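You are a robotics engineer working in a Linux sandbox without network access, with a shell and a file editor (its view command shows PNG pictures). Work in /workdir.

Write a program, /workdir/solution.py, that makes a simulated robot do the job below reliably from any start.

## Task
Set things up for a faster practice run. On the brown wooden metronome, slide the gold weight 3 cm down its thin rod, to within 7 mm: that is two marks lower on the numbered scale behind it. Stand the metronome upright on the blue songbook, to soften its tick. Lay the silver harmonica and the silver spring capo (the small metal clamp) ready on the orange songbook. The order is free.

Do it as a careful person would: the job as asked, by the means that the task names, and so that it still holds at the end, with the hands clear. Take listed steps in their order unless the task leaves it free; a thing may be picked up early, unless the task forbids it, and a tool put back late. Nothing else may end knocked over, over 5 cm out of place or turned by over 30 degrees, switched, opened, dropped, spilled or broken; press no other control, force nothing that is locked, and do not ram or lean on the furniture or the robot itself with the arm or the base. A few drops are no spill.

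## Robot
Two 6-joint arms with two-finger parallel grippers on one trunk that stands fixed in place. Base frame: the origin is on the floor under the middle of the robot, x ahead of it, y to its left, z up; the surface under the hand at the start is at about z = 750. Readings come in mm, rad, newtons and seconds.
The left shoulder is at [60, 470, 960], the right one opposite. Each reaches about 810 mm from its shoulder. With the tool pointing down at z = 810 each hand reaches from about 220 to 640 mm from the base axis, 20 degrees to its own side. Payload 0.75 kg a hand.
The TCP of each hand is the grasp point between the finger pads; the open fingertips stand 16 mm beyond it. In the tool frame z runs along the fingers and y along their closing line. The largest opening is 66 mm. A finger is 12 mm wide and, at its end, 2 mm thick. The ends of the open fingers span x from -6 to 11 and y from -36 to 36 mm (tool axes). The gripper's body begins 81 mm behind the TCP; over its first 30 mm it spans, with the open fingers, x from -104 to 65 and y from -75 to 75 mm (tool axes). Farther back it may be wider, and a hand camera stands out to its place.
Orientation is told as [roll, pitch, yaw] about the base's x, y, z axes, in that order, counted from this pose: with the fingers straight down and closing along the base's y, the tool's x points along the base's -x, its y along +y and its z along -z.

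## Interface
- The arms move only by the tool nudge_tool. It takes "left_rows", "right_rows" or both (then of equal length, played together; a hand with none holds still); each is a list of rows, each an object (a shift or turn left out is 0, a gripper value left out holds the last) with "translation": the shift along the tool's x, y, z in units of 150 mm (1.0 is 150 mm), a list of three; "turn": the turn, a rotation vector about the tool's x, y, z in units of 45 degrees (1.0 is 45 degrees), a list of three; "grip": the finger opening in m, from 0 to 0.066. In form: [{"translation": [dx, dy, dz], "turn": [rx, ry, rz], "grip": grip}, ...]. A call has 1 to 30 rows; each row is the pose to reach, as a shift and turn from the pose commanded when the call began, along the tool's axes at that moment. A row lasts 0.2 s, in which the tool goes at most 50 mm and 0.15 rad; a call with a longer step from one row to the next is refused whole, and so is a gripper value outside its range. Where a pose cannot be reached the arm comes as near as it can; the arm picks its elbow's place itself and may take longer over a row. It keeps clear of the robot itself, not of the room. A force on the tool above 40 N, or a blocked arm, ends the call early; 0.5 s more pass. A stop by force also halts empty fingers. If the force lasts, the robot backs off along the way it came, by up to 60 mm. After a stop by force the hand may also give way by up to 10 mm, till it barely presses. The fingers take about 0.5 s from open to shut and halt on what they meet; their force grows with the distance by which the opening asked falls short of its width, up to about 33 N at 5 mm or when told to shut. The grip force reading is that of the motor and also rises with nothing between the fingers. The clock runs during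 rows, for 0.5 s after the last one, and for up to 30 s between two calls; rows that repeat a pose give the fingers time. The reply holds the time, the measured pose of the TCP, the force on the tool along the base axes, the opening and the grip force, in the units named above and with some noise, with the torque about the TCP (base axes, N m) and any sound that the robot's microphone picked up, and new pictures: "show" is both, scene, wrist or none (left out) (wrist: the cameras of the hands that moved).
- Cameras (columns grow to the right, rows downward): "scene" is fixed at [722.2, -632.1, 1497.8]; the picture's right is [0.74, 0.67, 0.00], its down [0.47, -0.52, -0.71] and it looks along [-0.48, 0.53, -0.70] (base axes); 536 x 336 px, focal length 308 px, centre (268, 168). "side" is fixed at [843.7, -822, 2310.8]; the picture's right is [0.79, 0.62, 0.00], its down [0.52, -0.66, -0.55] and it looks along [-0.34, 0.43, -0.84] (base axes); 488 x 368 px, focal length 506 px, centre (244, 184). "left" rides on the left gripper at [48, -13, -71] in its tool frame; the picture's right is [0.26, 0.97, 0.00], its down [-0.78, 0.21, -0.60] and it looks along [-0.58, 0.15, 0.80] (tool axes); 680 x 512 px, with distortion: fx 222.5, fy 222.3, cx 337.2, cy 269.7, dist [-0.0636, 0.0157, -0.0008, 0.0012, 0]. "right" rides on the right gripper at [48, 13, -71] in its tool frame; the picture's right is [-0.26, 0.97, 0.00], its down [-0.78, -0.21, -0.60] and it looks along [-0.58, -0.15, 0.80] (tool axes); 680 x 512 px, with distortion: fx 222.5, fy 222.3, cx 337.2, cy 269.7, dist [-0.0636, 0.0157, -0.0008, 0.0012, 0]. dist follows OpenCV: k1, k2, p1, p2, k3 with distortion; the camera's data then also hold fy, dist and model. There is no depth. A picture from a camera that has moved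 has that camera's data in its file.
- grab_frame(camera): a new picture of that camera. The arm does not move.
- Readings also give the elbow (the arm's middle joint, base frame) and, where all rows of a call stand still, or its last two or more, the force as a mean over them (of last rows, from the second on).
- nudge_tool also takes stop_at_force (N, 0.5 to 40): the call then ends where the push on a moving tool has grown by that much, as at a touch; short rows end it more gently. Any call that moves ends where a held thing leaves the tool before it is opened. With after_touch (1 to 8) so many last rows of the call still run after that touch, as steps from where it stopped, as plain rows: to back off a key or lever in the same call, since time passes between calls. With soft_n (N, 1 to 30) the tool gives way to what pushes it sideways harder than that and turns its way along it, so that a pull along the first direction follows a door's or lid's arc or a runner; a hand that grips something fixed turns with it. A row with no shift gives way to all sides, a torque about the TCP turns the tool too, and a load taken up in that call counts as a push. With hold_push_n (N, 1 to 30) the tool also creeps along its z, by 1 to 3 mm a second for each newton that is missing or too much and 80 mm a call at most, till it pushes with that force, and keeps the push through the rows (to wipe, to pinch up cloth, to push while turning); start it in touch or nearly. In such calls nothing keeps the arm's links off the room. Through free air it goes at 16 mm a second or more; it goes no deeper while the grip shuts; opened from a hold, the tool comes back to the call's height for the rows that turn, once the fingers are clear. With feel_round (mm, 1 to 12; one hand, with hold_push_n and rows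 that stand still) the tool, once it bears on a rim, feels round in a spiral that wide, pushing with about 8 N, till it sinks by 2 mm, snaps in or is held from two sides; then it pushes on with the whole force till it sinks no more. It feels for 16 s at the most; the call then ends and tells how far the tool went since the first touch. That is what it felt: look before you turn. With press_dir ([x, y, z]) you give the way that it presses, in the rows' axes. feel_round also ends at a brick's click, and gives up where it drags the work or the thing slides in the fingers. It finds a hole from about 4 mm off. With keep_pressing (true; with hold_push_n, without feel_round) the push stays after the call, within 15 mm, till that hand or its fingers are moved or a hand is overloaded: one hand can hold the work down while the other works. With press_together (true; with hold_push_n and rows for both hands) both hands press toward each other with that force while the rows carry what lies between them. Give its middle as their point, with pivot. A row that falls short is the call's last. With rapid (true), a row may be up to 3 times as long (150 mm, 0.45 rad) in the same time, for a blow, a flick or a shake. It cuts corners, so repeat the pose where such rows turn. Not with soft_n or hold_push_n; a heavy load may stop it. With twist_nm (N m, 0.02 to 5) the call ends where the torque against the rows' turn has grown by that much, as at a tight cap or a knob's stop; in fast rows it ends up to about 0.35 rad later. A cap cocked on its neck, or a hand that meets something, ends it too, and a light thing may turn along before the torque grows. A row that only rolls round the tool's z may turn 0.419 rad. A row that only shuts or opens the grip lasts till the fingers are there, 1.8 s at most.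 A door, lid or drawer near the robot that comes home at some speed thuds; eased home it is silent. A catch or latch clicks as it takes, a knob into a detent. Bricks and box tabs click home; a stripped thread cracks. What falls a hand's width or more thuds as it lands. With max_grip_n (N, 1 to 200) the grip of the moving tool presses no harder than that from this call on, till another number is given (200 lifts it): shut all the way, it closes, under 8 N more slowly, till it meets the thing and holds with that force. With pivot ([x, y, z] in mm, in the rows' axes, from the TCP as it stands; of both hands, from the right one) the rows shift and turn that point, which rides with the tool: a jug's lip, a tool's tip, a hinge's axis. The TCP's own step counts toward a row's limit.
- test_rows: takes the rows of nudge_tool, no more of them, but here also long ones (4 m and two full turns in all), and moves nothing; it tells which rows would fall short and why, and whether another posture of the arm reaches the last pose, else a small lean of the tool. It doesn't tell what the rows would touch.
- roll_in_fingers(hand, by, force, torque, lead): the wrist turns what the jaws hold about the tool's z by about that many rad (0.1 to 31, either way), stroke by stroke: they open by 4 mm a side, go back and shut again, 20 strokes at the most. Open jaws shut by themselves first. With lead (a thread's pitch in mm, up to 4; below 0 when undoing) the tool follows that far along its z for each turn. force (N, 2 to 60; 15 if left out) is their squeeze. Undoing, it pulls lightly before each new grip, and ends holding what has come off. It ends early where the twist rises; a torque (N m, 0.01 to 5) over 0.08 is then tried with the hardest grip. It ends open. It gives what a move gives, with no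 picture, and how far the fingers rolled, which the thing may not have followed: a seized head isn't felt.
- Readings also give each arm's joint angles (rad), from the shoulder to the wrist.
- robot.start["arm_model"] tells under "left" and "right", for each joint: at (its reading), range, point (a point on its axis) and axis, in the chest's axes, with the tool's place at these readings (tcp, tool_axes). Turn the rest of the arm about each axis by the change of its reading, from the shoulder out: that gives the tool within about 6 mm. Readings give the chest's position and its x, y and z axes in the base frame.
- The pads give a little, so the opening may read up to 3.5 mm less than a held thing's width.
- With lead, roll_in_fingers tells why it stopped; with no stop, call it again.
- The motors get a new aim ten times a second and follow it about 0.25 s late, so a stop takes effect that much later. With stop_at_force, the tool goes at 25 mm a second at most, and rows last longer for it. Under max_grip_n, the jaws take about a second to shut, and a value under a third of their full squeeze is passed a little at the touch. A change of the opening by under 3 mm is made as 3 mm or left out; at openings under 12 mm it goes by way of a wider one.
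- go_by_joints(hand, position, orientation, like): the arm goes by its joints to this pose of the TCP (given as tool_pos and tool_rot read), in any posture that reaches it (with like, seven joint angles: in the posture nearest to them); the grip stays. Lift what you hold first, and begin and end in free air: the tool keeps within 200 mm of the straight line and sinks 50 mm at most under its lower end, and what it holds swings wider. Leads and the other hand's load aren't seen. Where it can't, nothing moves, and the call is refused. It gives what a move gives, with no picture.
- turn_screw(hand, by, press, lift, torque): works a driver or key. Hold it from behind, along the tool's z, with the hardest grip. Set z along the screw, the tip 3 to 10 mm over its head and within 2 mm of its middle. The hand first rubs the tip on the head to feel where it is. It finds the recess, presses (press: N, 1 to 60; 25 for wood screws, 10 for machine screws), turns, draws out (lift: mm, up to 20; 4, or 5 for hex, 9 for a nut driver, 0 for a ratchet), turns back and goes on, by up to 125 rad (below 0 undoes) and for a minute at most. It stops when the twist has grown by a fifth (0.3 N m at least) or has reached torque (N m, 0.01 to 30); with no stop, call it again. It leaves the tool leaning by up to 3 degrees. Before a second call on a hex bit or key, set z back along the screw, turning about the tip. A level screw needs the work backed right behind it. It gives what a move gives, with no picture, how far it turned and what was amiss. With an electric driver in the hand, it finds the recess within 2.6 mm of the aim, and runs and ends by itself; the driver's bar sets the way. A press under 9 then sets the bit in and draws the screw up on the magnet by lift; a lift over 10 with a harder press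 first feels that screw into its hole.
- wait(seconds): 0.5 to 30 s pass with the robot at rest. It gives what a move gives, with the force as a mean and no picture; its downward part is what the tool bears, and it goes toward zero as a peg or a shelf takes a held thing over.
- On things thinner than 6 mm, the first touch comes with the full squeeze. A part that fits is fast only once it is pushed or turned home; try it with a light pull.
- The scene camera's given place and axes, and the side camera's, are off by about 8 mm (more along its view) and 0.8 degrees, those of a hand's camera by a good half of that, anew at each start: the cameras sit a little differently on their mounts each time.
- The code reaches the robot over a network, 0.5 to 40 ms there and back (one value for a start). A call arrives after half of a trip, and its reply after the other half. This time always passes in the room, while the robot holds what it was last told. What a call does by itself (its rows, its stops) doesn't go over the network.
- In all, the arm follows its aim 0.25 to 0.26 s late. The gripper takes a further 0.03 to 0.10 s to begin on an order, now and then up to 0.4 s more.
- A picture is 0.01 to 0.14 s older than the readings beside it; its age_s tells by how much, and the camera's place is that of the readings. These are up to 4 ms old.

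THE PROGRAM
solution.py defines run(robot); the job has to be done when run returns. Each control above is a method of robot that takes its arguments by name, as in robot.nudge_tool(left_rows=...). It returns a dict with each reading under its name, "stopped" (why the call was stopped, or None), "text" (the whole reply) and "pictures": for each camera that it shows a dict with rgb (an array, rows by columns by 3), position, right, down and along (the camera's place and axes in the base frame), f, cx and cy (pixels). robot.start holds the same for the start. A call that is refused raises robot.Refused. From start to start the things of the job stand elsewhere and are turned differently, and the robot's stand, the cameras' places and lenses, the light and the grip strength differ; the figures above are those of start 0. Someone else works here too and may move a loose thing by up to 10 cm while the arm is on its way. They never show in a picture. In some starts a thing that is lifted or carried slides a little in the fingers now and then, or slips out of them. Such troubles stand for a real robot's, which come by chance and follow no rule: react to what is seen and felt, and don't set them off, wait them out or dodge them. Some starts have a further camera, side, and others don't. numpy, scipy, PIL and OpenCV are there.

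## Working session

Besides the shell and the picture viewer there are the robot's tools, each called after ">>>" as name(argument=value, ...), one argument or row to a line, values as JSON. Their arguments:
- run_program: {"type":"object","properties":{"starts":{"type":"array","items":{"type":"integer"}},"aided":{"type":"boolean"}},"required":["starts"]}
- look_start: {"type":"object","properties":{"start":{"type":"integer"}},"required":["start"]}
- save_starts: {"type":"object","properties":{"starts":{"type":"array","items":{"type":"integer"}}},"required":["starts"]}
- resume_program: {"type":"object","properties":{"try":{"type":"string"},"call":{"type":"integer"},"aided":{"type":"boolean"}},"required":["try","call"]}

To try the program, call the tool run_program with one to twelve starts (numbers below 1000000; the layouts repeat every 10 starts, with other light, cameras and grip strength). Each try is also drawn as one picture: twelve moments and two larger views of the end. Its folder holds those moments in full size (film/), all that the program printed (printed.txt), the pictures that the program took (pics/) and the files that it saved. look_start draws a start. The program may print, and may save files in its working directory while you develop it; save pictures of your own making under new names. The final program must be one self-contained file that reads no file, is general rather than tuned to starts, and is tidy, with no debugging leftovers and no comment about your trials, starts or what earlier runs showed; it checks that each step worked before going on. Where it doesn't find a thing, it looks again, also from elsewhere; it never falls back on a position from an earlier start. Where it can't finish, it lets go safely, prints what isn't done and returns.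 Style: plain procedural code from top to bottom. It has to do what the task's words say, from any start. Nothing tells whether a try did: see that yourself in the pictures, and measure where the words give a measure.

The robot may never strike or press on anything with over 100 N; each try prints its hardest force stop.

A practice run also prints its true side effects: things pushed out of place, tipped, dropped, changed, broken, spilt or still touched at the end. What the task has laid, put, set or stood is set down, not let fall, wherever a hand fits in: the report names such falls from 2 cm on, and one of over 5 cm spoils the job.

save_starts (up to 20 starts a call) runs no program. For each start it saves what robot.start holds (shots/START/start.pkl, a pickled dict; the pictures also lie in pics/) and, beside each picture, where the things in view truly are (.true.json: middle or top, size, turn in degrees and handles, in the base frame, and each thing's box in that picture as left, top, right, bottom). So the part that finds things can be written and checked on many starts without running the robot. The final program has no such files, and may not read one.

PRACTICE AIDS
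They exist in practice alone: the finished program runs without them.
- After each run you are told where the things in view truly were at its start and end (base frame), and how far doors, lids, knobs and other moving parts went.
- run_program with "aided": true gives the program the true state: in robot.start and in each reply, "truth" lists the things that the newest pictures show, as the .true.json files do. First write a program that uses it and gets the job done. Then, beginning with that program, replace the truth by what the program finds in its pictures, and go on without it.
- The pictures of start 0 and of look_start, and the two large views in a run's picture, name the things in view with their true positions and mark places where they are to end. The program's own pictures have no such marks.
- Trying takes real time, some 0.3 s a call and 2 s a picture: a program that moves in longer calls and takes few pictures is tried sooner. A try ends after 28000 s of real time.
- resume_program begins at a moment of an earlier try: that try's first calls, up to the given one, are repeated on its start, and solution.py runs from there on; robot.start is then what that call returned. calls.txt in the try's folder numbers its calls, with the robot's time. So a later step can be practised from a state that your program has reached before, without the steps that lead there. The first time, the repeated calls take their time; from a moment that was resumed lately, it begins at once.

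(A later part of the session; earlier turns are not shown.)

View /workdir/view/m_scene.png

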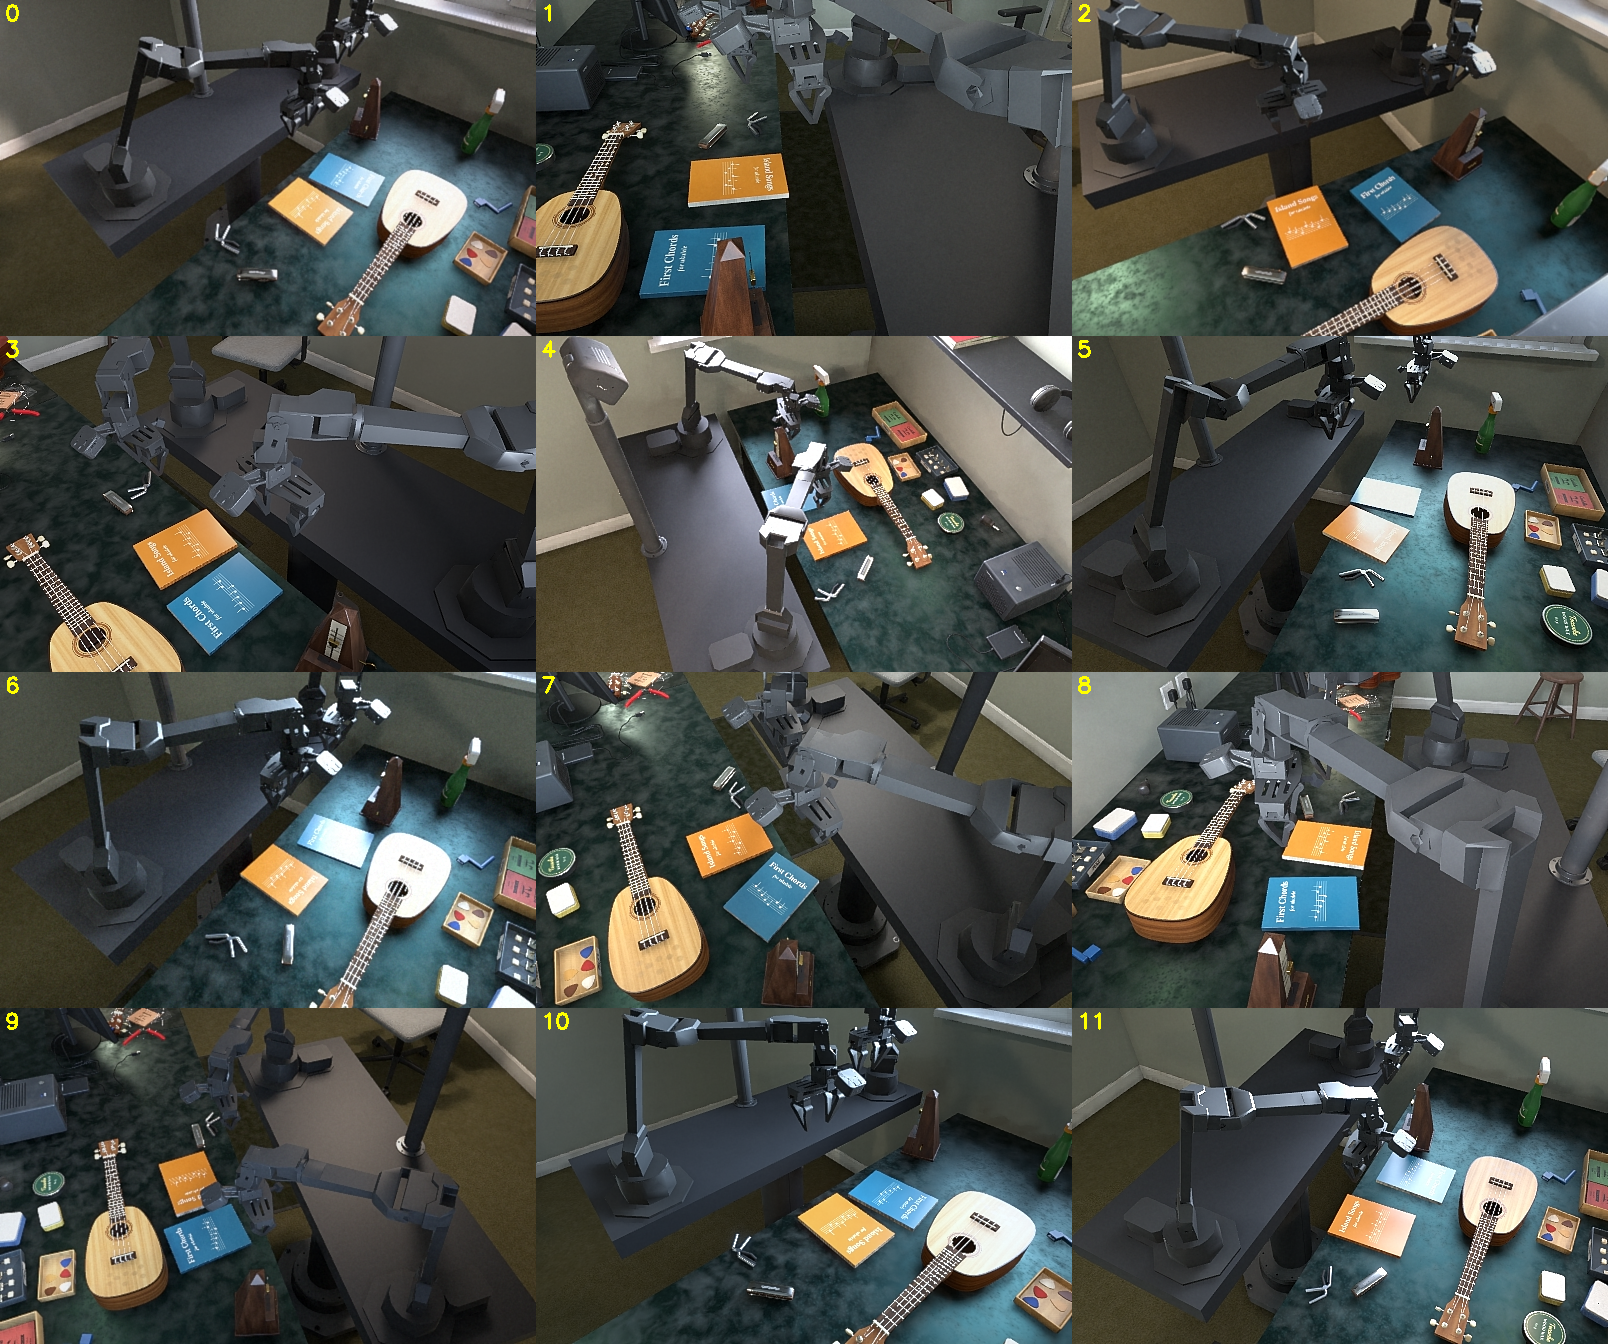

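View /workdir/view/m_left.png

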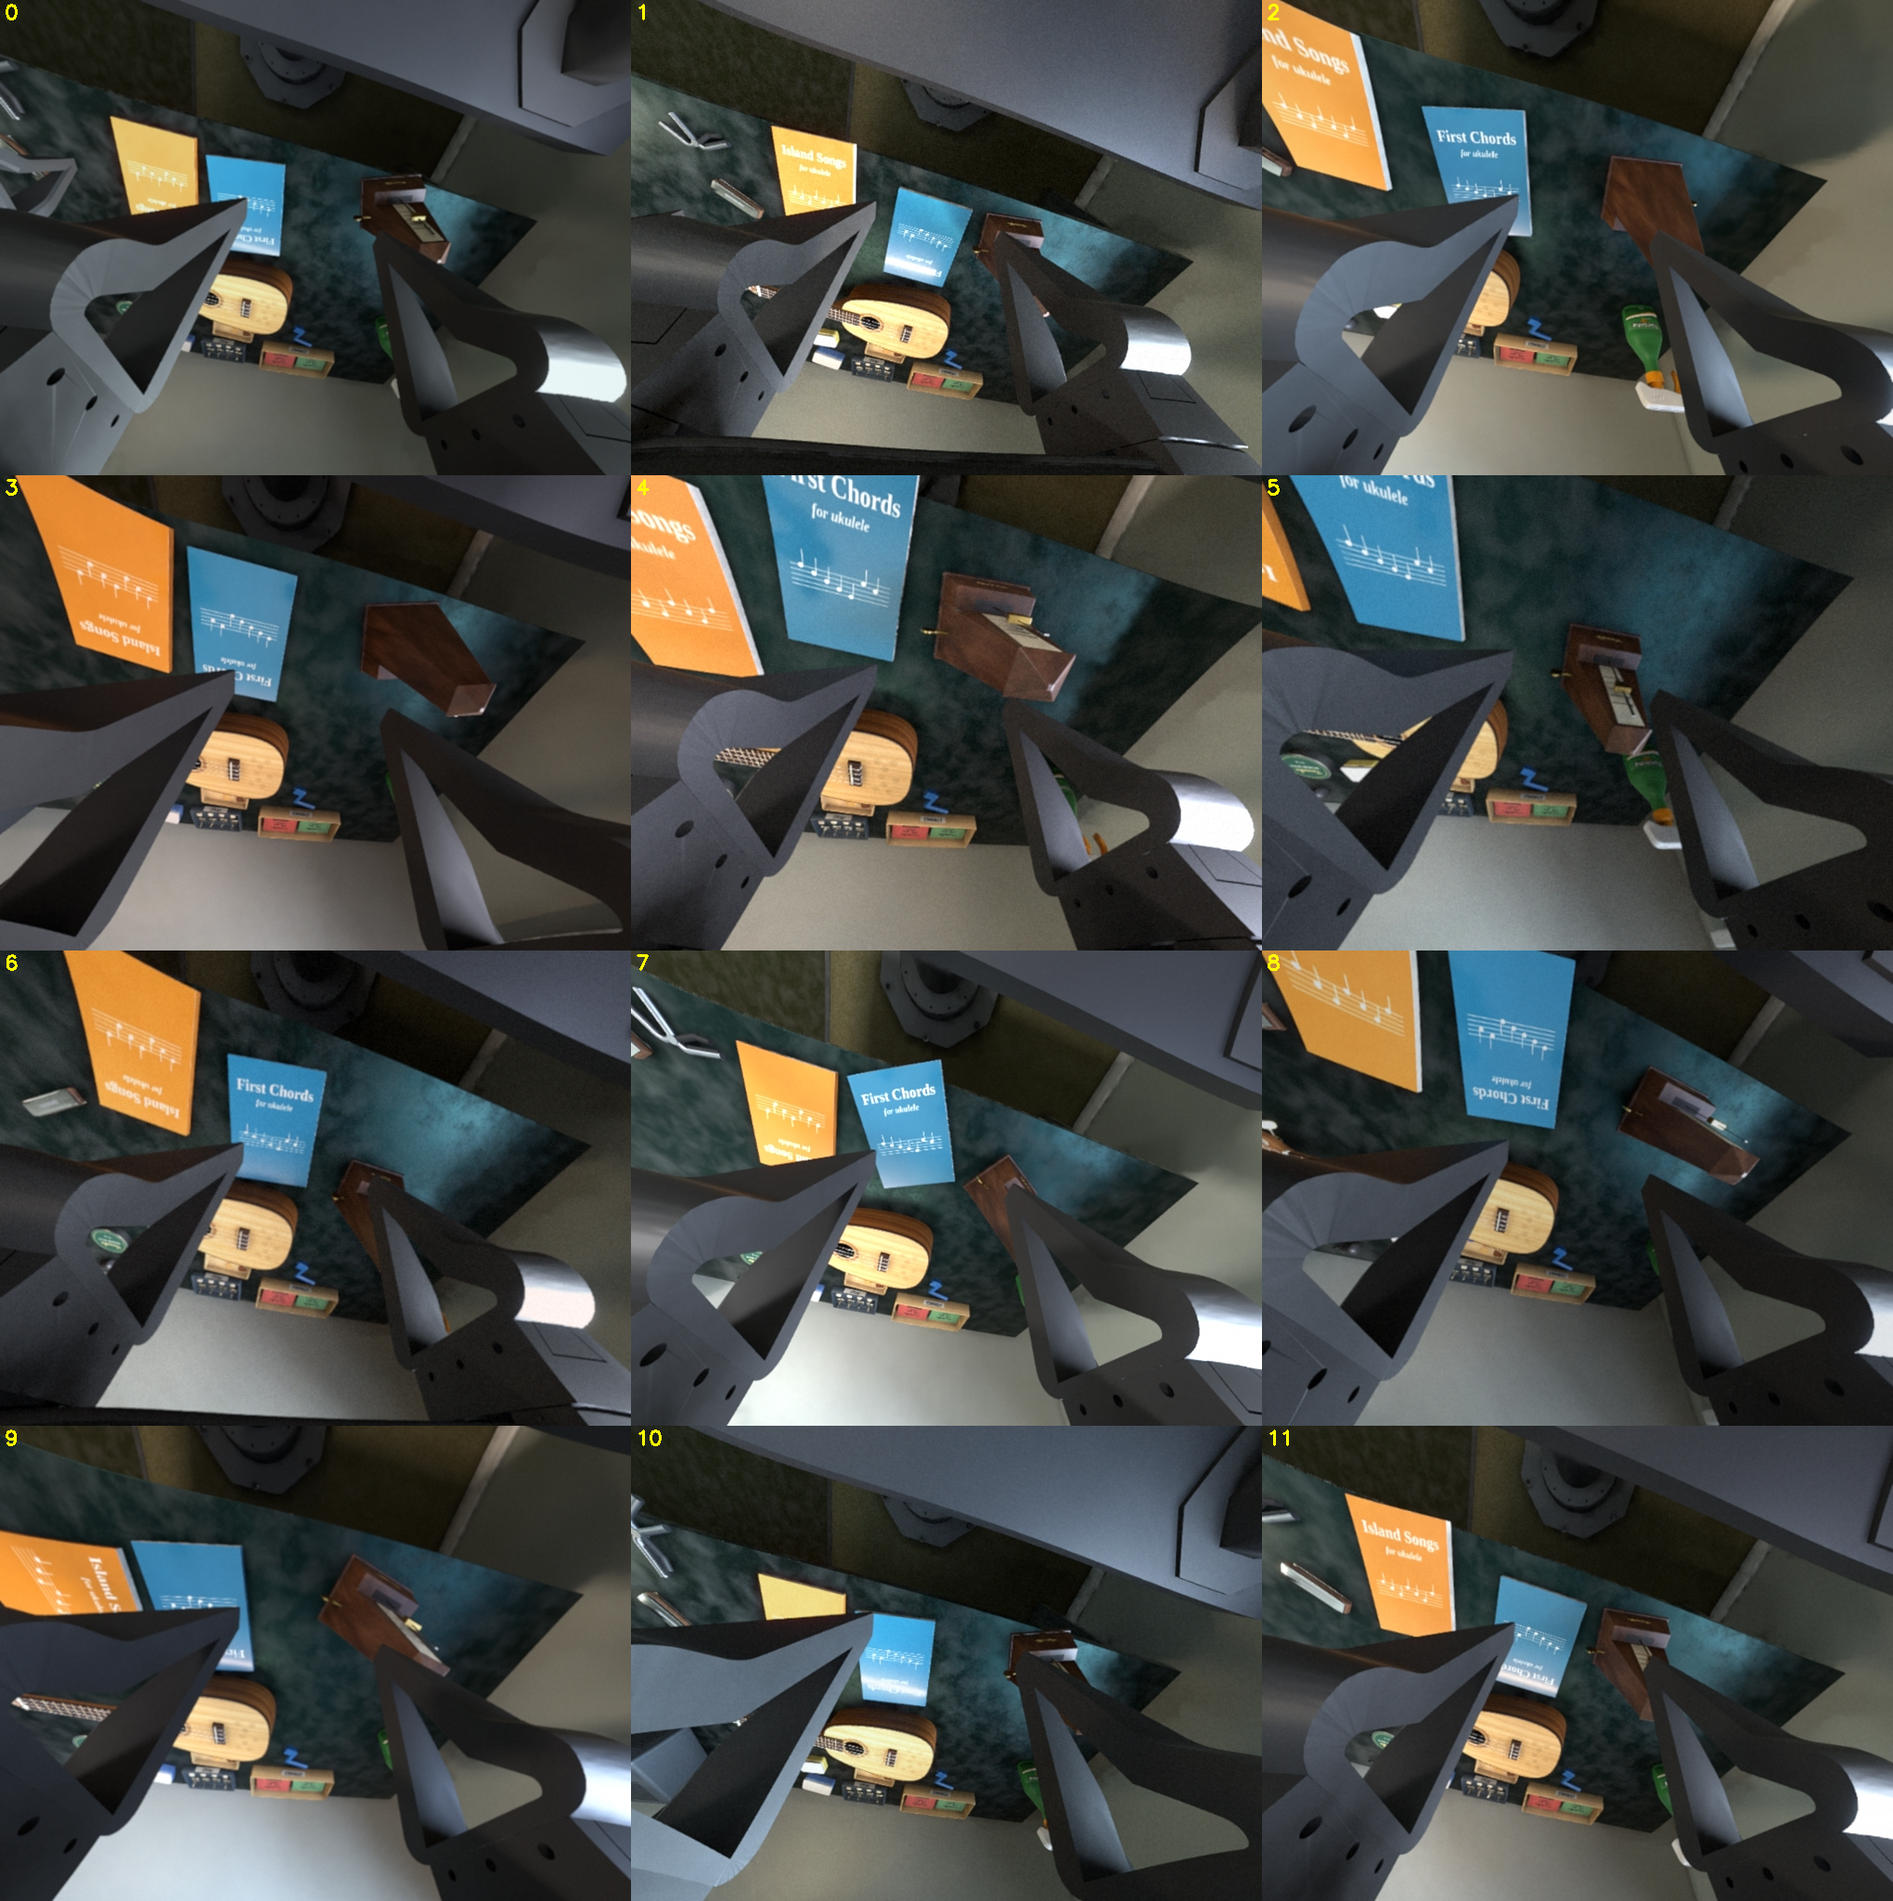

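View /workdir/view/m_right.png

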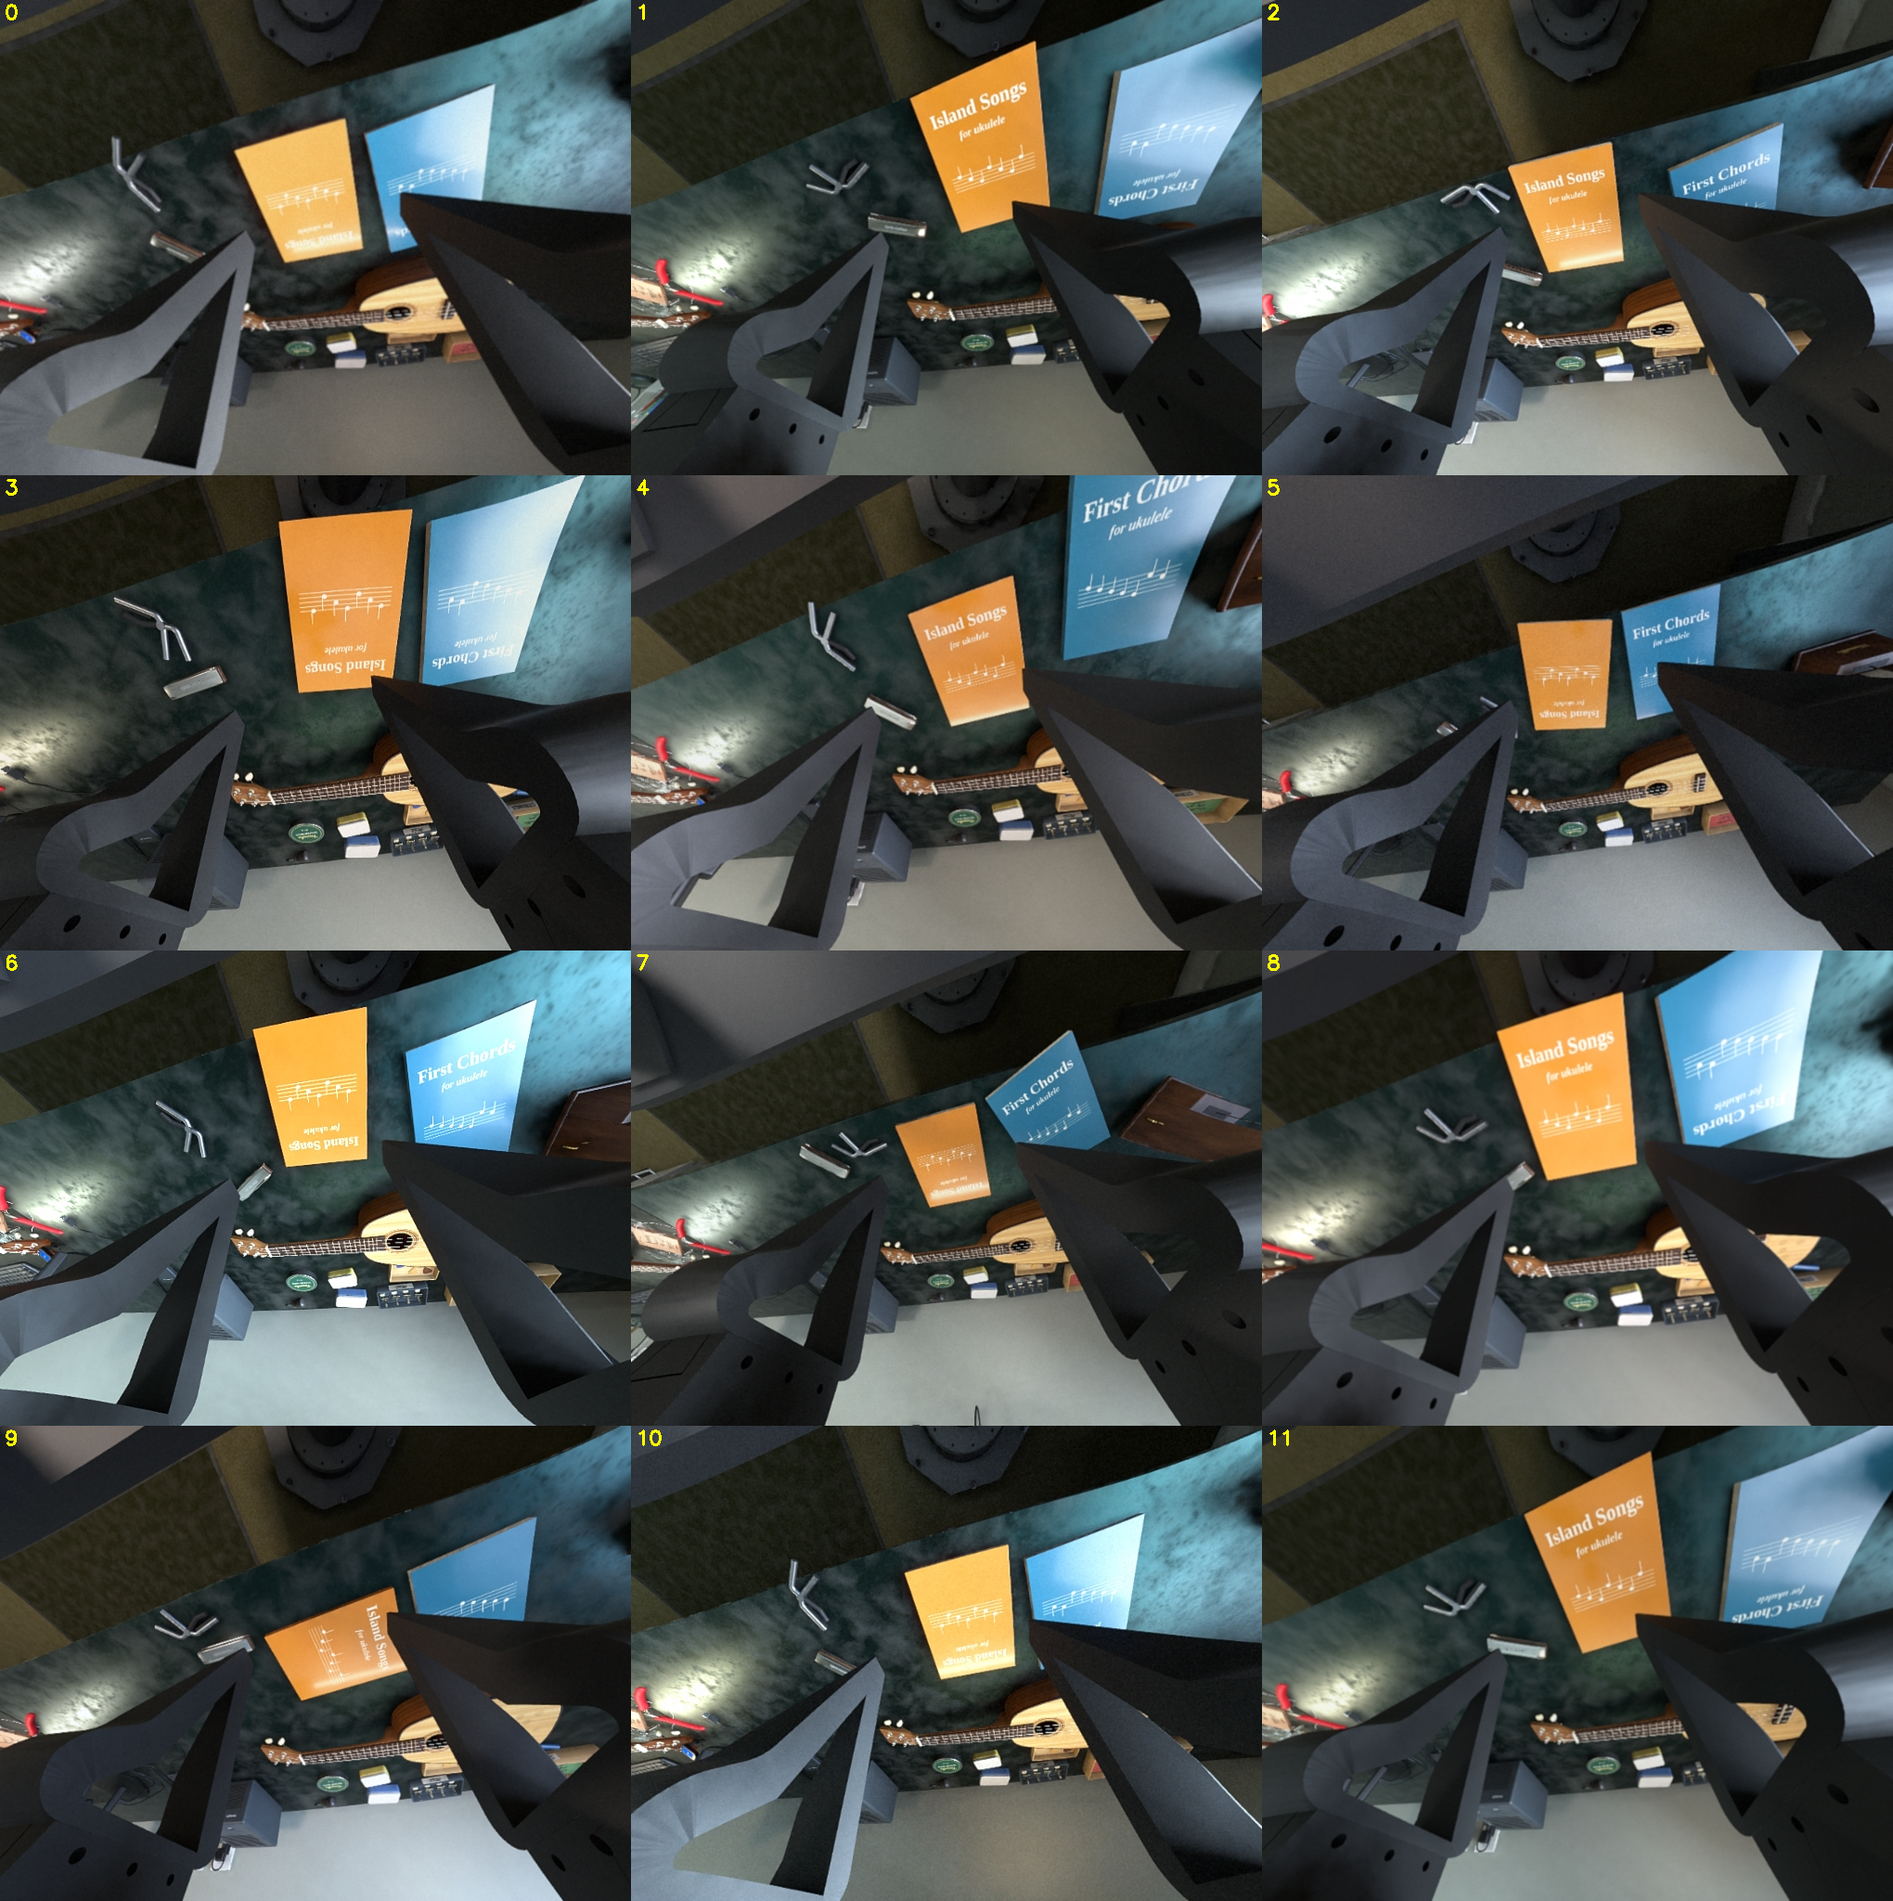

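```bash
cd /workdir; cat > dev/cams.py <<'E'
import pickle,numpy as np
from scipy.spatial.transform import Rotation as Rot
np.set_printoptions(precision=3,suppress=True,linewidth=200)
R0=np.diag([-1.,1,-1])
for s in range(20):
    st=pickle.load(open(f'shots/{s}/start.pkl','rb'))
    for h in ['left','right']:
        R=Rot.from_euler('xyz',st[h+'_tool_rot']).as_matrix()@R0
        p=st['pictures'][h]
        print(s,h,(R.T@(p['position']-st[h+'_tool_pos'])).round(1),R.T@p['along'],R.T@p['right'],p['f'],p['cx'],p['cy'],p['rgb'].shape,p['dist'], st['arm_model'][h]['point'][1])
E
python3 dev/cams.py
```

```text
0 left [ 47.9 -11.6 -72.2] [-0.576  0.151  0.803] [0.255 0.967 0.001] 222.5 337.2 269.7 (512, 680, 3) [-0.064  0.016 -0.001  0.001  0.   ] [60.0, 470.0, 0.0]
0 right [ 47.9  13.5 -71.1] [-0.577 -0.153  0.802] [-0.255  0.967  0.001] 222.5 337.2 269.7 (512, 680, 3) [-0.064  0.016 -0.001  0.001  0.   ] [60.0, -470.0, 0.0]
1 left [ 45.4 -13.6 -69.9] [-0.577  0.152  0.802] [ 0.255  0.967 -0.   ] 222.5 337.2 269.7 (512, 680, 3) [-0.064  0.016 -0.001  0.001  0.   ] [60.0, 470.0, 0.0]
1 right [ 47.4  11.6 -71. ] [-0.577 -0.153  0.802] [-0.257  0.966 -0.   ] 222.5 337.2 269.7 (512, 680, 3) [-0.064  0.016 -0.001  0.001  0.   ] [60.0, -470.0, 0.0]
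2 left [ 48.9 -13.2 -71.8] [-0.577  0.153  0.802] [0.256 0.967 0.   ] 222.5 337.2 269.7 (512, 680, 3) [-0.064  0.016 -0.001  0.001  0.   ] [60.0, 470.0, 0.0]
2 right [ 48.7  12.  -71.1] [-0.577 -0.152  0.802] [-0.256  0.967 -0.   ] 222.5 337.2 269.7 (512, 680, 3) [-0.064  0.016 -0.001  0.001  0.   ] [60.0, -470.0, 0.0]
3 left [ 48.6 -13.8 -72. ] [-0.577  0.152  0.802] [ 0.254  0.967 -0.   ] 222.5 337.2 269.7 (512, 680, 3) [-0.064  0.016 -0.001  0.001  0.   ] [60.0, 470.0, 0.0]
3 right [ 48.7  12.  -71.2] [-0.576 -0.154  0.803] [-0.258  0.966  0.   ] 222.5 337.2 269.7 (512, 680, 3) [-0.064  0.016 -0.001  0.001  0.   ] [60.0, -470.0, 0.0]
4 left [ 47.3 -11.2 -72.4] [-0.576  0.153  0.803] [0.256 0.967 0.   ] 222.5 337.2 269.7 (512, 680, 3) [-0.064  0.016 -0.001  0.001  0.   ] [60.0, 470.0, 0.0]
4 right [ 47.5  13.9 -71.3] [-0.576 -0.153  0.803] [-0.257  0.966  0.   ] 222.5 337.2 269.7 (512, 680, 3) [-0.064  0.016 -0.001  0.001  0.   ] [60.0, -470.0, 0.0]
5 left [ 47.8 -14.3 -72.2] [-0.576  0.153  0.803] [0.257 0.966 0.001] 222.5 337.2 269.7 (512, 680, 3) [-0.064  0.016 -0.001  0.001  0.   ] [60.0, 470.0, 0.0]
5 right [ 47.8  11.5 -71.4] [-0.576 -0.151  0.803] [-0.255  0.967 -0.001] 222.5 337.2 269.7 (512, 680, 3) [-0.064  0.016 -0.001  0.001  0.   ] [60.0, -470.0, 0.0]
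6 left [ 47.7 -14.  -71.7] [-0.578  0.154  0.801] [ 0.256  0.967 -0.001] 222.5 337.2 269.7 (512, 680, 3) [-0.064  0.016 -0.001  0.001  0.   ] [60.0, 470.0, 0.0]
6 right [ 47.7  11.8 -71.2] [-0.577 -0.15   0.803] [-0.255  0.967 -0.003] 222.5 337.2 269.7 (512, 680, 3) [-0.064  0.016 -0.001  0.001  0.   ] [60.0, -470.0, 0.0]
7 left [ 49.3 -12.4 -71.9] [-0.576  0.155  0.802] [ 0.257  0.966 -0.002] 222.5 337.2 269.7 (512, 680, 3) [-0.064  0.016 -0.001  0.001  0.   ] [60.0, 470.0, 0.0]
7 right [ 49.   13.1 -71.4] [-0.577 -0.151  0.803] [-0.254  0.967 -0.001] 222.5 337.2 269.7 (512, 680, 3) [-0.064  0.016 -0.001  0.001  0.   ] [60.0, -470.0, 0.0]
8 left [ 49.2 -13.3 -72. ] [-0.577  0.154  0.802] [ 0.256  0.967 -0.001] 222.5 337.2 269.7 (512, 680, 3) [-0.064  0.016 -0.001  0.001  0.   ] [60.0, 470.0, 0.0]
8 right [ 49.1  12.6 -71.2] [-0.577 -0.151  0.802] [-0.256  0.967 -0.002] 222.5 337.2 269.7 (512, 680, 3) [-0.064  0.016 -0.001  0.001  0.   ] [60.0, -470.0, 0.0]
9 left [ 47.  -11.7 -71.9] [-0.577  0.151  0.803] [0.256 0.967 0.003] 222.5 337.2 269.7 (512, 680, 3) [-0.064  0.016 -0.001  0.001  0.   ] [60.0, 470.0, 0.0]
9 right [ 47.5  13.3 -71.3] [-0.577 -0.154  0.802] [-0.257  0.966  0.001] 222.5 337.2 269.7 (512, 680, 3) [-0.064  0.016 -0.001  0.001  0.   ] [60.0, -470.0, 0.0]
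10 left [ 48.1 -14.  -71.9] [-0.575  0.154  0.803] [ 0.258  0.966 -0.001] 222.5 337.2 269.7 (512, 680, 3) [-0.064  0.016 -0.001  0.001  0.   ] [60.0, 470.0, 0.0]
10 right [ 48.1  11.8 -71.1] [-0.575 -0.152  0.804] [-0.255  0.967 -0.   ] 222.5 337.2 269.7 (512, 680, 3) [-0.064  0.016 -0.001  0.001  0.   ] [60.0, -470.0, 0.0]
11 left [ 48.9 -14.3 -72. ] [-0.576  0.152  0.803] [0.256 0.967 0.   ] 222.5 337.2 269.7 (512, 680, 3) [-0.064  0.016 -0.001  0.001  0.   ] [60.0, 470.0, 0.0]
11 right [ 48.7  11.5 -71.2] [-0.575 -0.152  0.804] [-0.256  0.967  0.   ] 222.5 337.2 269.7 (512, 680, 3) [-0.064  0.016 -0.001  0.001  0.   ] [60.0, -470.0, 0.0]
12 left [ 49.1 -11.9 -72.1] [-0.576  0.153  0.803] [0.256 0.967 0.   ] 222.5 337.2 269.7 (512, 680, 3) [-0.064  0.016 -0.001  0.001  0.   ] [60.0, 470.0, 0.0]
12 right [ 48.2  13.6 -70.4] [-0.577 -0.154  0.802] [-0.256  0.967  0.001] 222.5 337.2 269.7 (512, 680, 3) [-0.064  0.016 -0.001  0.001  0.   ] [60.0, -470.0, 0.0]
13 left [ 49.1 -13.  -71.7] [-0.577  0.155  0.802] [ 0.258  0.966 -0.001] 222.5 337.2 269.7 (512, 680, 3) [-0.064  0.016 -0.001  0.001  0.   ] [60.0, 470.0, 0.0]
13 right [ 47.5  12.2 -69.6] [-0.578 -0.151  0.802] [-0.256  0.967 -0.002] 222.5 337.2 269.7 (512, 680, 3) [-0.064  0.016 -0.001  0.001  0.   ] [60.0, -470.0, 0.0]
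14 left [ 48.8 -13.5 -72.1] [-0.576  0.153  0.803] [ 0.256  0.967 -0.   ] 222.5 337.2 269.7 (512, 680, 3) [-0.064  0.016 -0.001  0.001  0.   ] [60.0, 470.0, 0.0]
14 right [ 48.5  12.1 -71.1] [-0.575 -0.153  0.804] [-0.255  0.967  0.002] 222.5 337.2 269.7 (512, 680, 3) [-0.064  0.016 -0.001  0.001  0.   ] [60.0, -470.0, 0.0]
15 left [ 47.4 -13.7 -71.9] [-0.576  0.154  0.803] [ 0.257  0.966 -0.   ] 222.5 337.2 269.7 (512, 680, 3) [-0.064  0.016 -0.001  0.001  0.   ] [60.0, 470.0, 0.0]
15 right [ 47.6  12.  -71. ] [-0.576 -0.153  0.803] [-0.256  0.967  0.   ] 222.5 337.2 269.7 (512, 680, 3) [-0.064  0.016 -0.001  0.001  0.   ] [60.0, -470.0, 0.0]
16 left [ 48.1 -14.1 -71.7] [-0.577  0.153  0.802] [0.257 0.966 0.001] 222.5 337.2 269.7 (512, 680, 3) [-0.064  0.016 -0.001  0.001  0.   ] [60.0, 470.0, 0.0]
16 right [ 48.7  11.8 -70.7] [-0.577 -0.154  0.802] [-0.255  0.967  0.002] 222.5 337.2 269.7 (512, 680, 3) [-0.064  0.016 -0.001  0.001  0.   ] [60.0, -470.0, 0.0]
17 left [ 47.7 -11.4 -72.2] [-0.578  0.153  0.802] [ 0.256  0.967 -0.   ] 222.5 337.2 269.7 (512, 680, 3) [-0.064  0.016 -0.001  0.001  0.   ] [60.0, 470.0, 0.0]
17 right [ 47.6  13.7 -71.4] [-0.578 -0.152  0.802] [-0.256  0.967 -0.001] 222.5 337.2 269.7 (512, 680, 3) [-0.064  0.016 -0.001  0.001  0.   ] [60.0, -470.0, 0.0]
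18 left [ 46.8 -12.  -71.8] [-0.577  0.152  0.802] [ 0.254  0.967 -0.001] 222.5 337.2 269.7 (512, 680, 3) [-0.064  0.016 -0.001  0.001  0.   ] [60.0, 470.0, 0.0]
18 right [ 47.   13.  -71.4] [-0.575 -0.152  0.804] [-0.257  0.966 -0.001] 222.5 337.2 269.7 (512, 680, 3) [-0.064  0.016 -0.001  0.001  0.   ] [60.0, -470.0, 0.0]
19 left [ 47.4 -14.  -71.9] [-0.578  0.153  0.802] [0.257 0.966 0.   ] 222.5 337.2 269.7 (512, 680, 3) [-0.064  0.016 -0.001  0.001  0.   ] [60.0, 470.0, 0.0]
19 right [ 47.7  11.9 -71.3] [-0.578 -0.153  0.802] [-0.257  0.967 -0.   ] 222.5 337.2 269.7 (512, 680, 3) [-0.064  0.016 -0.001  0.001  0.   ] [60.0, -470.0, 0.0]
```

```bash
cd /workdir; cat > dev/base.py <<'E'
import pickle, numpy as np, cv2
from scipy.spatial.transform import Rotation as Rot
R0=np.diag([-1.,1,-1])
LOG=[]
S={}
def note(r,tag=''):
    S['r']=r
    d={k:v for k,v in r.items() if k!='pictures'}
    d['tag']=tag
    d['pictures']={c:dict(p) for c,p in r.get('pictures',{}).items()}
    LOG.append(d); return r
def dump():
    for d in LOG:
        for p in d['pictures'].values():
            if 'rgb' in p: p['png']=cv2.imencode('.png',p.pop('rgb'))[1]
    pickle.dump(LOG,open('log.pkl','wb'))
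def pose(h):
    r=S['r']; return np.array(r[h+'_tool_pos']),Rot.from_euler('xyz',r[h+'_tool_rot']).as_matrix()@R0
def ori(yaw,pitch=0,roll=0):
    # fingers down, leaning forward (along heading yaw) by pitch, rolled about the fingers
    return Rot.from_euler('z',yaw,degrees=True).as_matrix()@Rot.from_euler('y',-pitch,degrees=True).as_matrix()@R0@Rot.from_euler('z',roll,degrees=True).as_matrix()
def move(robot,h,p,R=None,grip=None,step=30,show=None,tag='',hold=1,**kw):
    p0,Ra=pose(h)
    if R is None: R=Ra
    d=Ra.T@(np.array(p,float)-p0); w=Rot.from_matrix(Ra.T@R).as_rotvec()
    n=int(max(1,np.ceil(np.linalg.norm(d)/step),np.ceil(np.linalg.norm(w)/0.14)))
    rows=[dict(translation=list(d*k/n/150),turn=list(w*k/n/(np.pi/4))) for k in range(1,n+1)]
    rows+=[dict(rows[-1]) for _ in range(min(hold,30-n))]
    if grip is not None:
        for r in rows: r['grip']=grip/1000
    a={h+'_rows':rows}
    if show: a['show']=show
    r=note(robot.nudge_tool(**a,**kw),tag)
    p1,R1=pose(h)
    print(tag,h,'to',np.round(p,1),'err',np.round(p1-p,1),np.round(np.degrees(Rot.from_matrix(R1@R.T).as_rotvec()),1),'F',r[h+'_wrist_force'],'w',r[h+'_grip_width'],r[h+'_gripper_force'],r['stopped'])
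    return r
E
cat dev/base.py > solution.py; cat >> solution.py <<'E'
def run(robot):
    note(robot.start,'start')
    try:
        T={t['name']:t for t in robot.start['truth']} if isinstance(robot.start['truth'],list) else robot.start['truth']
        print(type(robot.start['truth']), list(T)); 
        h='left'
        w=np.array([477.,408,893])
        move(robot,h,[380,400,1030],ori(0),show='wrist',tag='l0')
        print(S['r']['text']); print(S['r'].keys()); print(S['r']['truth'])
        move(robot,h,[400,400,930],ori(0,10),show='wrist',tag='l1')
        move(robot,h,[420,400,900],ori(0,25),show='wrist',tag='l2')
        move(robot,h,[445,408,905],ori(0,45),show='wrist',tag='l3')
        move(robot,h,[430,360,900],ori(40,30),show='wrist',tag='l4')
        move(robot,h,[470,300,900],ori(75,20),show='wrist',tag='l5')
        move(robot,h,[470,300,1020],ori(75,0),show='wrist',tag='l6')
        move(robot,h,[500,400,1020],ori(0,0),show='wrist',tag='l7')
        move(robot,h,[400,400,1020],ori(0,0,-90),tag='l8')
        move(robot,h,[400,400,1000],ori(0,30,-170),show='wrist',tag='l9')
        move(robot,h,[430,405,930],ori(0,60,-170),show='wrist',tag='l10')
        move(robot,h,[450,408,900],ori(0,70,-170),show='wrist',tag='l11')
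        move(robot,h,[350,400,1020],ori(0,30,-170),tag='l12')
        h='right'
        move(robot,h,[380,-250,950],ori(0),show='wrist',tag='r0')
        move(robot,h,[400,-250,850],ori(0),show='wrist',tag='r1')
        move(robot,h,[417,-249,800],ori(0),show='wrist',tag='r2')
        move(robot,h,[417,-249,800],ori(90),show='wrist',tag='r3')
        move(robot,h,[448,-348,810],ori(20),show='wrist',tag='r4')
        move(robot,h,[390,-76,850],ori(0),show='wrist',tag='r5')
        for g in (50,35,20,8,0):
            move(robot,h,pose(h)[0],grip=g,hold=4,show='wrist',tag='g%d'%g)
    finally:
        dump()
E
```

```text
(no output)
```

>>> run_program(
  starts=[5],
  aided=true,
)

```text
start 5: the program ran to its end; ended at 44 s after 24 calls; force stops 0; side effects: none; picture: runs/002_start5/film.png
truly, at the start (base frame, mm): harmonica middle [448.0, -348.0, 760.0], turned -160.0 degrees; songbook middle [390.0, -76.0, 756.0], turned -105.0 degrees; metronome weight middle [477.0, 408.0, 893.0], slid to -0.0 (shut -45.0, open 15.0); metronome middle [506.0, 409.0, 861.0], turned -88.0 degrees; songbook middle [406.0, 114.0, 756.0], turned 90.0 degrees; ukulele capo middle [417.0, -249.0, 755.0], turned 37.0 degrees; metronome winding key middle [517.0, 339.0, 800.0], turned to 0.0 degrees (shut 0.0, open 2880.0); metronome pendulum middle [477.0, 408.0, 779.0], turned to -0.0 degrees (shut -32.0, open 32.0); capo lever middle [435.0, -228.0, 755.0], turned to 0.0 degrees (shut 0.0, open -24.0); instrument cleaner spray middle [700.0, 580.0, 862.0], turned -78.0 degrees
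truly, at the end (base frame, mm): harmonica middle [448.0, -348.0, 760.0], turned -160.0 degrees; songbook middle [390.0, -76.0, 756.0], turned -105.0 degrees; metronome weight middle [477.0, 408.0, 893.0], slid to -0.0 (shut -45.0, open 15.0); metronome middle [506.0, 409.0, 861.0], turned -88.0 degrees; songbook middle [406.0, 114.0, 756.0], turned 90.0 degrees; ukulele capo middle [417.0, -249.0, 755.0], turned 37.0 degrees; capo lever middle [435.0, -228.0, 755.0], turned to 0.0 degrees (shut 0.0, open -24.0); metronome pendulum middle [477.0, 408.0, 779.0], turned to -0.0 degrees (shut -32.0, open 32.0); metronome winding key middle [517.0, 339.0, 800.0], turned to 0.0 degrees (shut 0.0, open 2880.0); spruce ukulele a string middle [673.0, -47.0, 816.0], slid to 0.0 (shut 0.0, open 3.0); spruce ukulele e string middle [684.0, -47.0, 816.0], slid to 0.0 (shut 0.0, open 3.0); spruce ukulele c string middle [695.0, -47.0, 816.0], slid to 0.0 (shut 0.0, open 3.0); spruce ukulele g string middle [706.0, -47.0, 816.0], slid to 0.0 (shut 0.0, open 3.0); spruce ukulele middle [690.0, -39.0, 787.0], turned 180.0 degrees; spruce ukulele e string tuning peg middle [648.0, -311.0, 765.0], turned to 0.0 degrees (shut 0.0, open 360.0); instrument cleaner spray middle [700.0, 580.0, 862.0], turned -78.0 degrees
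truly, parts that move: metronome weight slides from -45 (shut) to 15 (open) mm: -0 at the start, -0 to -0 on the way, -0 at the end; metronome winding key turns from 0 (shut) to 2880 (open) degrees: 0 at the start, 0 to 0 on the way, 0 at the end; metronome pendulum turns from -32 (shut) to 32 (open) degrees: -0 at the start, -0 to -0 on the way, -0 at the end; capo lever turns from 0 (shut) to -24 (open) degrees: 0 at the start, 0 to 0 on the way, 0 at the end; instrument cleaner spray trigger turns from 0 (shut) to 20 (open) degrees: -0 at the start, -0 to -0 on the way, -0 at the end; spruce ukulele a string slides from 0 (shut) to 3 (open) mm: 0 at the start, 0 to 0 on the way, 0 at the end; spruce ukulele e string slides from 0 (shut) to 3 (open) mm: 0 at the start, 0 to 0 on the way, 0 at the end; spruce ukulele c string slides from 0 (shut) to 3 (open) mm: 0 at the start, 0 to 0 on the way, 0 at the end
n': [0.0, 20.0]}, {'name': 'instrument cleaner spray', 'centre': [700.0, 580.0, 862.0], 'size': [99.0, 52.0, 225.0], 'yaw': -78.0, 'tilt': 0, 'foot_top_z': [750.0, 975.0]}]
l1 left to [400 400 930] err [-0.8 -0.5 10.2] [-0.4 -1.5  0.1] F [3.3, 1.0, 6.9] w 66.0 0.0 None
l2 left to [420 400 900] err [ 1.1  2.8 -0.4] [0.  0.3 0. ] F [3.6, 0.2, 7.0] w 66.0 0.0 None
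l3 left to [445 408 905] err [ 1.4 -2.2 -0.9] [ 0.1 -0.3  0.1] F [4.0, -1.4, 0.4] w 66.0 0.0 None
l4 left to [430 360 900] err [-4.   2.7 -4.4] [ 0.3  0.8 -0.3] F [-10.8, 7.6, -1.2] w 66.0 0.0 None
l5 left to [470 300 900] err [-0.8 -2.7 -0.7] [ 0.  -0.3 -0.5] F [-15.7, 8.8, -2.1] w 66.0 0.1 None
l6 left to [ 470  300 1020] err [  1.4   1.5 -14.7] [0.6 1.7 0.5] F [-1.9, 0.6, -10.2] w 66.0 0.0 None
l7 left to [ 500  400 1020] err [ 0.8 -0.8  3.3] [-0.6  0.2 -0.1] F [-7.5, 0.2, -9.2] w 66.0 0.0 None
l8 left to [ 400  400 1020] err [ 3.4 -0.1  2.8] [-0.2 -0.6 -0.1] F [16.5, -2.4, 6.2] w 66.0 0.0 None
l9 left to [ 400  400 1000] err [0.  1.1 4.8] [  2.7   2.9 -10.4] F [12.8, -2.8, 4.3] w 66.0 0.1 None
l10 left to [430 405 930] err [-28.8  -4.3  70.9] [ 4.8 31.3 -9.3] F [12.7, -4.6, 4.4] w 66.0 0.1 None
l11 left to [450 408 900] err [-43.7  -4.6  93.3] [ 5.1 37.8 -8.7] F [12.6, -3.9, 3.7] w 66.0 0.0 None
l12 left to [ 350  400 1020] err [ 54.4   4.3 -24.2] [ 1.5 -2.4 -9.6] F [12.9, -4.1, 1.4] w 66.0 0.1 None
r0 right to [ 380 -250  950] err [-2.5  0.8 -6.1] [-0.3  1.1  0.3] F [15.0, 10.4, 2.1] w 66.0 0.1 None
r1 right to [ 400 -250  850] err [ 3.4  3.7 12.6] [ 1.2 -1.4 -0.2] F [3.2, 3.5, 7.2] w 66.0 0.1 None
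r2 right to [ 417 -249  800] err [-3.1 -2.  -4. ] [-0.4  0.8 -0.2] F [-12.8, -7.4, 3.8] w 66.0 0.0 None
r3 right to [ 417 -249  800] err [ 0.4 -2.1 -3.7] [-0.1  0.3  0. ] F [0.0, 0.5, 0.2] w 66.0 0.1 None
r4 right to [ 448 -348  810] err [ 1.4  1.6 -8.9] [0.1 0.5 0.5] F [11.2, 4.3, -7.9] w 66.0 0.0 None
r5 right to [390 -76 850] err [ 5.8 -2.5 11.2] [ 0.1 -1.1 -0.4] F [-15.5, -18.6, -1.6] w 66.0 0.0 None
g50 right to [395.8 -78.5 861.2] err [0.  0.2 0. ] [0. 0. 0.] F [-5.0, -7.2, 1.0] w 49.9 0.0 None
g35 right to [395.8 -78.3 861.2] err [ 0.   0.2 -0.1] [ 0.1 -0.   0. ] F [-4.8, -7.4, 2.3] w 34.9 0.0 None
g20 right to [395.8 -78.1 861.1] err [-0.1 -0.1  0. ] [0. 0. 0.] F [-4.6, -6.8, 1.6] w 19.9 0.0 None
g8 right to [395.7 -78.2 861.1] err [0.  0.2 0. ] [0.  0.  0.1] F [-4.7, -6.1, 1.5] w 7.9 0.1 None
g0 right to [395.7 -78.  861.1] err [ 0.   0.  -0.2] [0. 0. 0.] F [-1.8, -2.7, 2.6] w 0.0 26.1 None
```

```bash
cd /workdir; ls runs/002_start5 runs/002_start5/*/ | head -70; cat runs/002_start5/calls.txt | cut -c1-200 | head -5; head -c 1500 runs/002_start5/printed.txt
cat > dev/lg.py <<'E'
import pickle,numpy as np,cv2,glob,sys
from scipy.spatial.transform import Rotation as Rot
np.set_printoptions(precision=2,suppress=True,linewidth=200)
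R0=np.diag([-1.,1,-1])
def load(run):
    f=glob.glob(f'/workdir/runs/{run}*/**/log.pkl',recursive=True)[0]
    L=pickle.load(open(f,'rb'))
    for d in L:
        for p in d['pictures'].values():
            if 'png' in p: p['rgb']=cv2.imdecode(p.pop('png'),1)
    return L
def mont(ims,cols):
    h=max(i.shape[0] for i in ims);w=max(i.shape[1] for i in ims)
    rows=(len(ims)+cols-1)//cols
    M=np.zeros((rows*h,cols*w,3),np.uint8)
    for k,i in enumerate(ims):
        M[(k//cols)*h:(k//cols)*h+i.shape[0],(k%cols)*w:(k%cols)*w+i.shape[1]]=i
    return M
def gam(im,g=0.7): return (255*(im/255.)**g).astype(np.uint8)
def lab(im,t):
    im=np.ascontiguousarray(im); cv2.putText(im,str(t),(5,20),0,0.6,(0,255,255),2); return im
def sheet(L,tags,out,cols=3,g=0.75):
    ims=[]
    for d in L:
        if d['tag'] in tags:
            for c,p in d['pictures'].items(): ims.append(lab(gam(p['rgb'][...,::-1],g),d['tag']))
    cv2.imwrite(f'/workdir/view/{out}.png',mont(ims,cols))
E
cd dev; python3 -c "
from lg import *
L=load('002')
sheet(L,['l1','l2','l3','l4','l5','l7'],'a',2)
sheet(L,['r1','r2','r3','r4','g35','g0'],'b',2)
"
```

```text
runs/002_start5:
calls.txt
film
film.png
log.pkl
pics
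printed.txt
solution.py

runs/002_start5/film/:
00_0s.png
01_6s.png
02_6s.png
03_11s.png
04_17s.png
05_24s.png
06_24s.png
07_30s.png
08_36s.png
09_41s.png
10_41s.png
11_44s.png

runs/002_start5/pics/:
000_left.json
000_left.png
000_right.json
000_right.png
000_scene.json
000_scene.png
000_side.json
000_side.png
001_left.json
001_left.png
002_left.json
002_left.png
003_left.json
003_left.png
004_left.json
004_left.png
006_left.json
006_left.png
007_left.json
007_left.png
008_left.json
008_left.png
010_left.json
010_left.png
013_left.json
013_left.png
014_left.json
014_left.png
015_left.json
015_left.png
017_right.json
017_right.png
019_right.json
019_right.png
020_right.json
020_right.png
021_right.json
021_right.png
023_right.json
023_right.png
024_right.json
024_right.png
026_right.json
026_right.png
027_right.json
027_right.png
1 1.4 s nudge_tool
2 3.0 s nudge_tool
3 4.1 s nudge_tool
4 5.7 s nudge_tool
5 7.6 s nudge_tool
<class 'list'> ['harmonica', 'songbook', 'metronome weight', 'metronome', 'ukulele capo', 'metronome winding key', 'metronome pendulum', 'capo lever', 'instrument cleaner spray']
l0 left to [ 380  400 1030] err [ 1.8 -0.6 -2.5] [0.1 0.6 0.1] F [15.0, -4.5, 5.4] w 66.0 0.1 None
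time: 1.4
left_tool_pos: [381.8, 399.4, 1027.5]
left_tool_rot: [0.002, 0.011, 0.002]
left_wrist_force: [15.0, -4.5, 5.4]
left_moment: [0.15, 0.45, 0.02]
left_grip_width: 66.0
left_gripper_force: 0.1
left_joint angles: [0.216, -0.086, 0.0, 1.778, 0.0, 1.459, 0.218]
left_elbow: [93.0, 462.9, 1263.9]
right_tool_pos: [288.0, -36.9, 1048.1]
right_tool_rot: [-0.012, 0.005, 0.0]
right_wrist_force: [-4.2, -8.6, -5.2]
right_moment: [0.18, -0.13, 0.0]
right_grip_width: 66.0
right_gripper_force: 0.2
right_joint angles: [1.087, 0.504, 0.0, 0.887, 0.0, 1.766, 1.086]
right_elbow: [151.9, -295.8, 1194.0]
left joints allow a turn about the tool's z of: [3.142, -2.793]
chest position: [0.1, -0.1, 960.1]
chest axes: [[1.0, 0.0, 0.0], [0.0, 1.0, 0.0], [0.0, 0.0, 1.0]]
dict_keys(['stopped', 'text', 'time', 'left_tool_pos', 'left_tool_rot', 'left_wrist_force', 'left_moment', 'left_grip_width', 'left_gripper_force', 'left_joint angles', 'left_elbow', 'right_tool_pos', 'right_tool_rot', 'right_wrist_force', 'right_moment', 'right_grip_width', 'right_gripper_force', 'right_joint angles', 'right_elbow', "left joints allow a turn about the tool's z of", 'chest position', 'chest axes', 'truth', 'pictures'])
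[{'name': 'harmonica',
```

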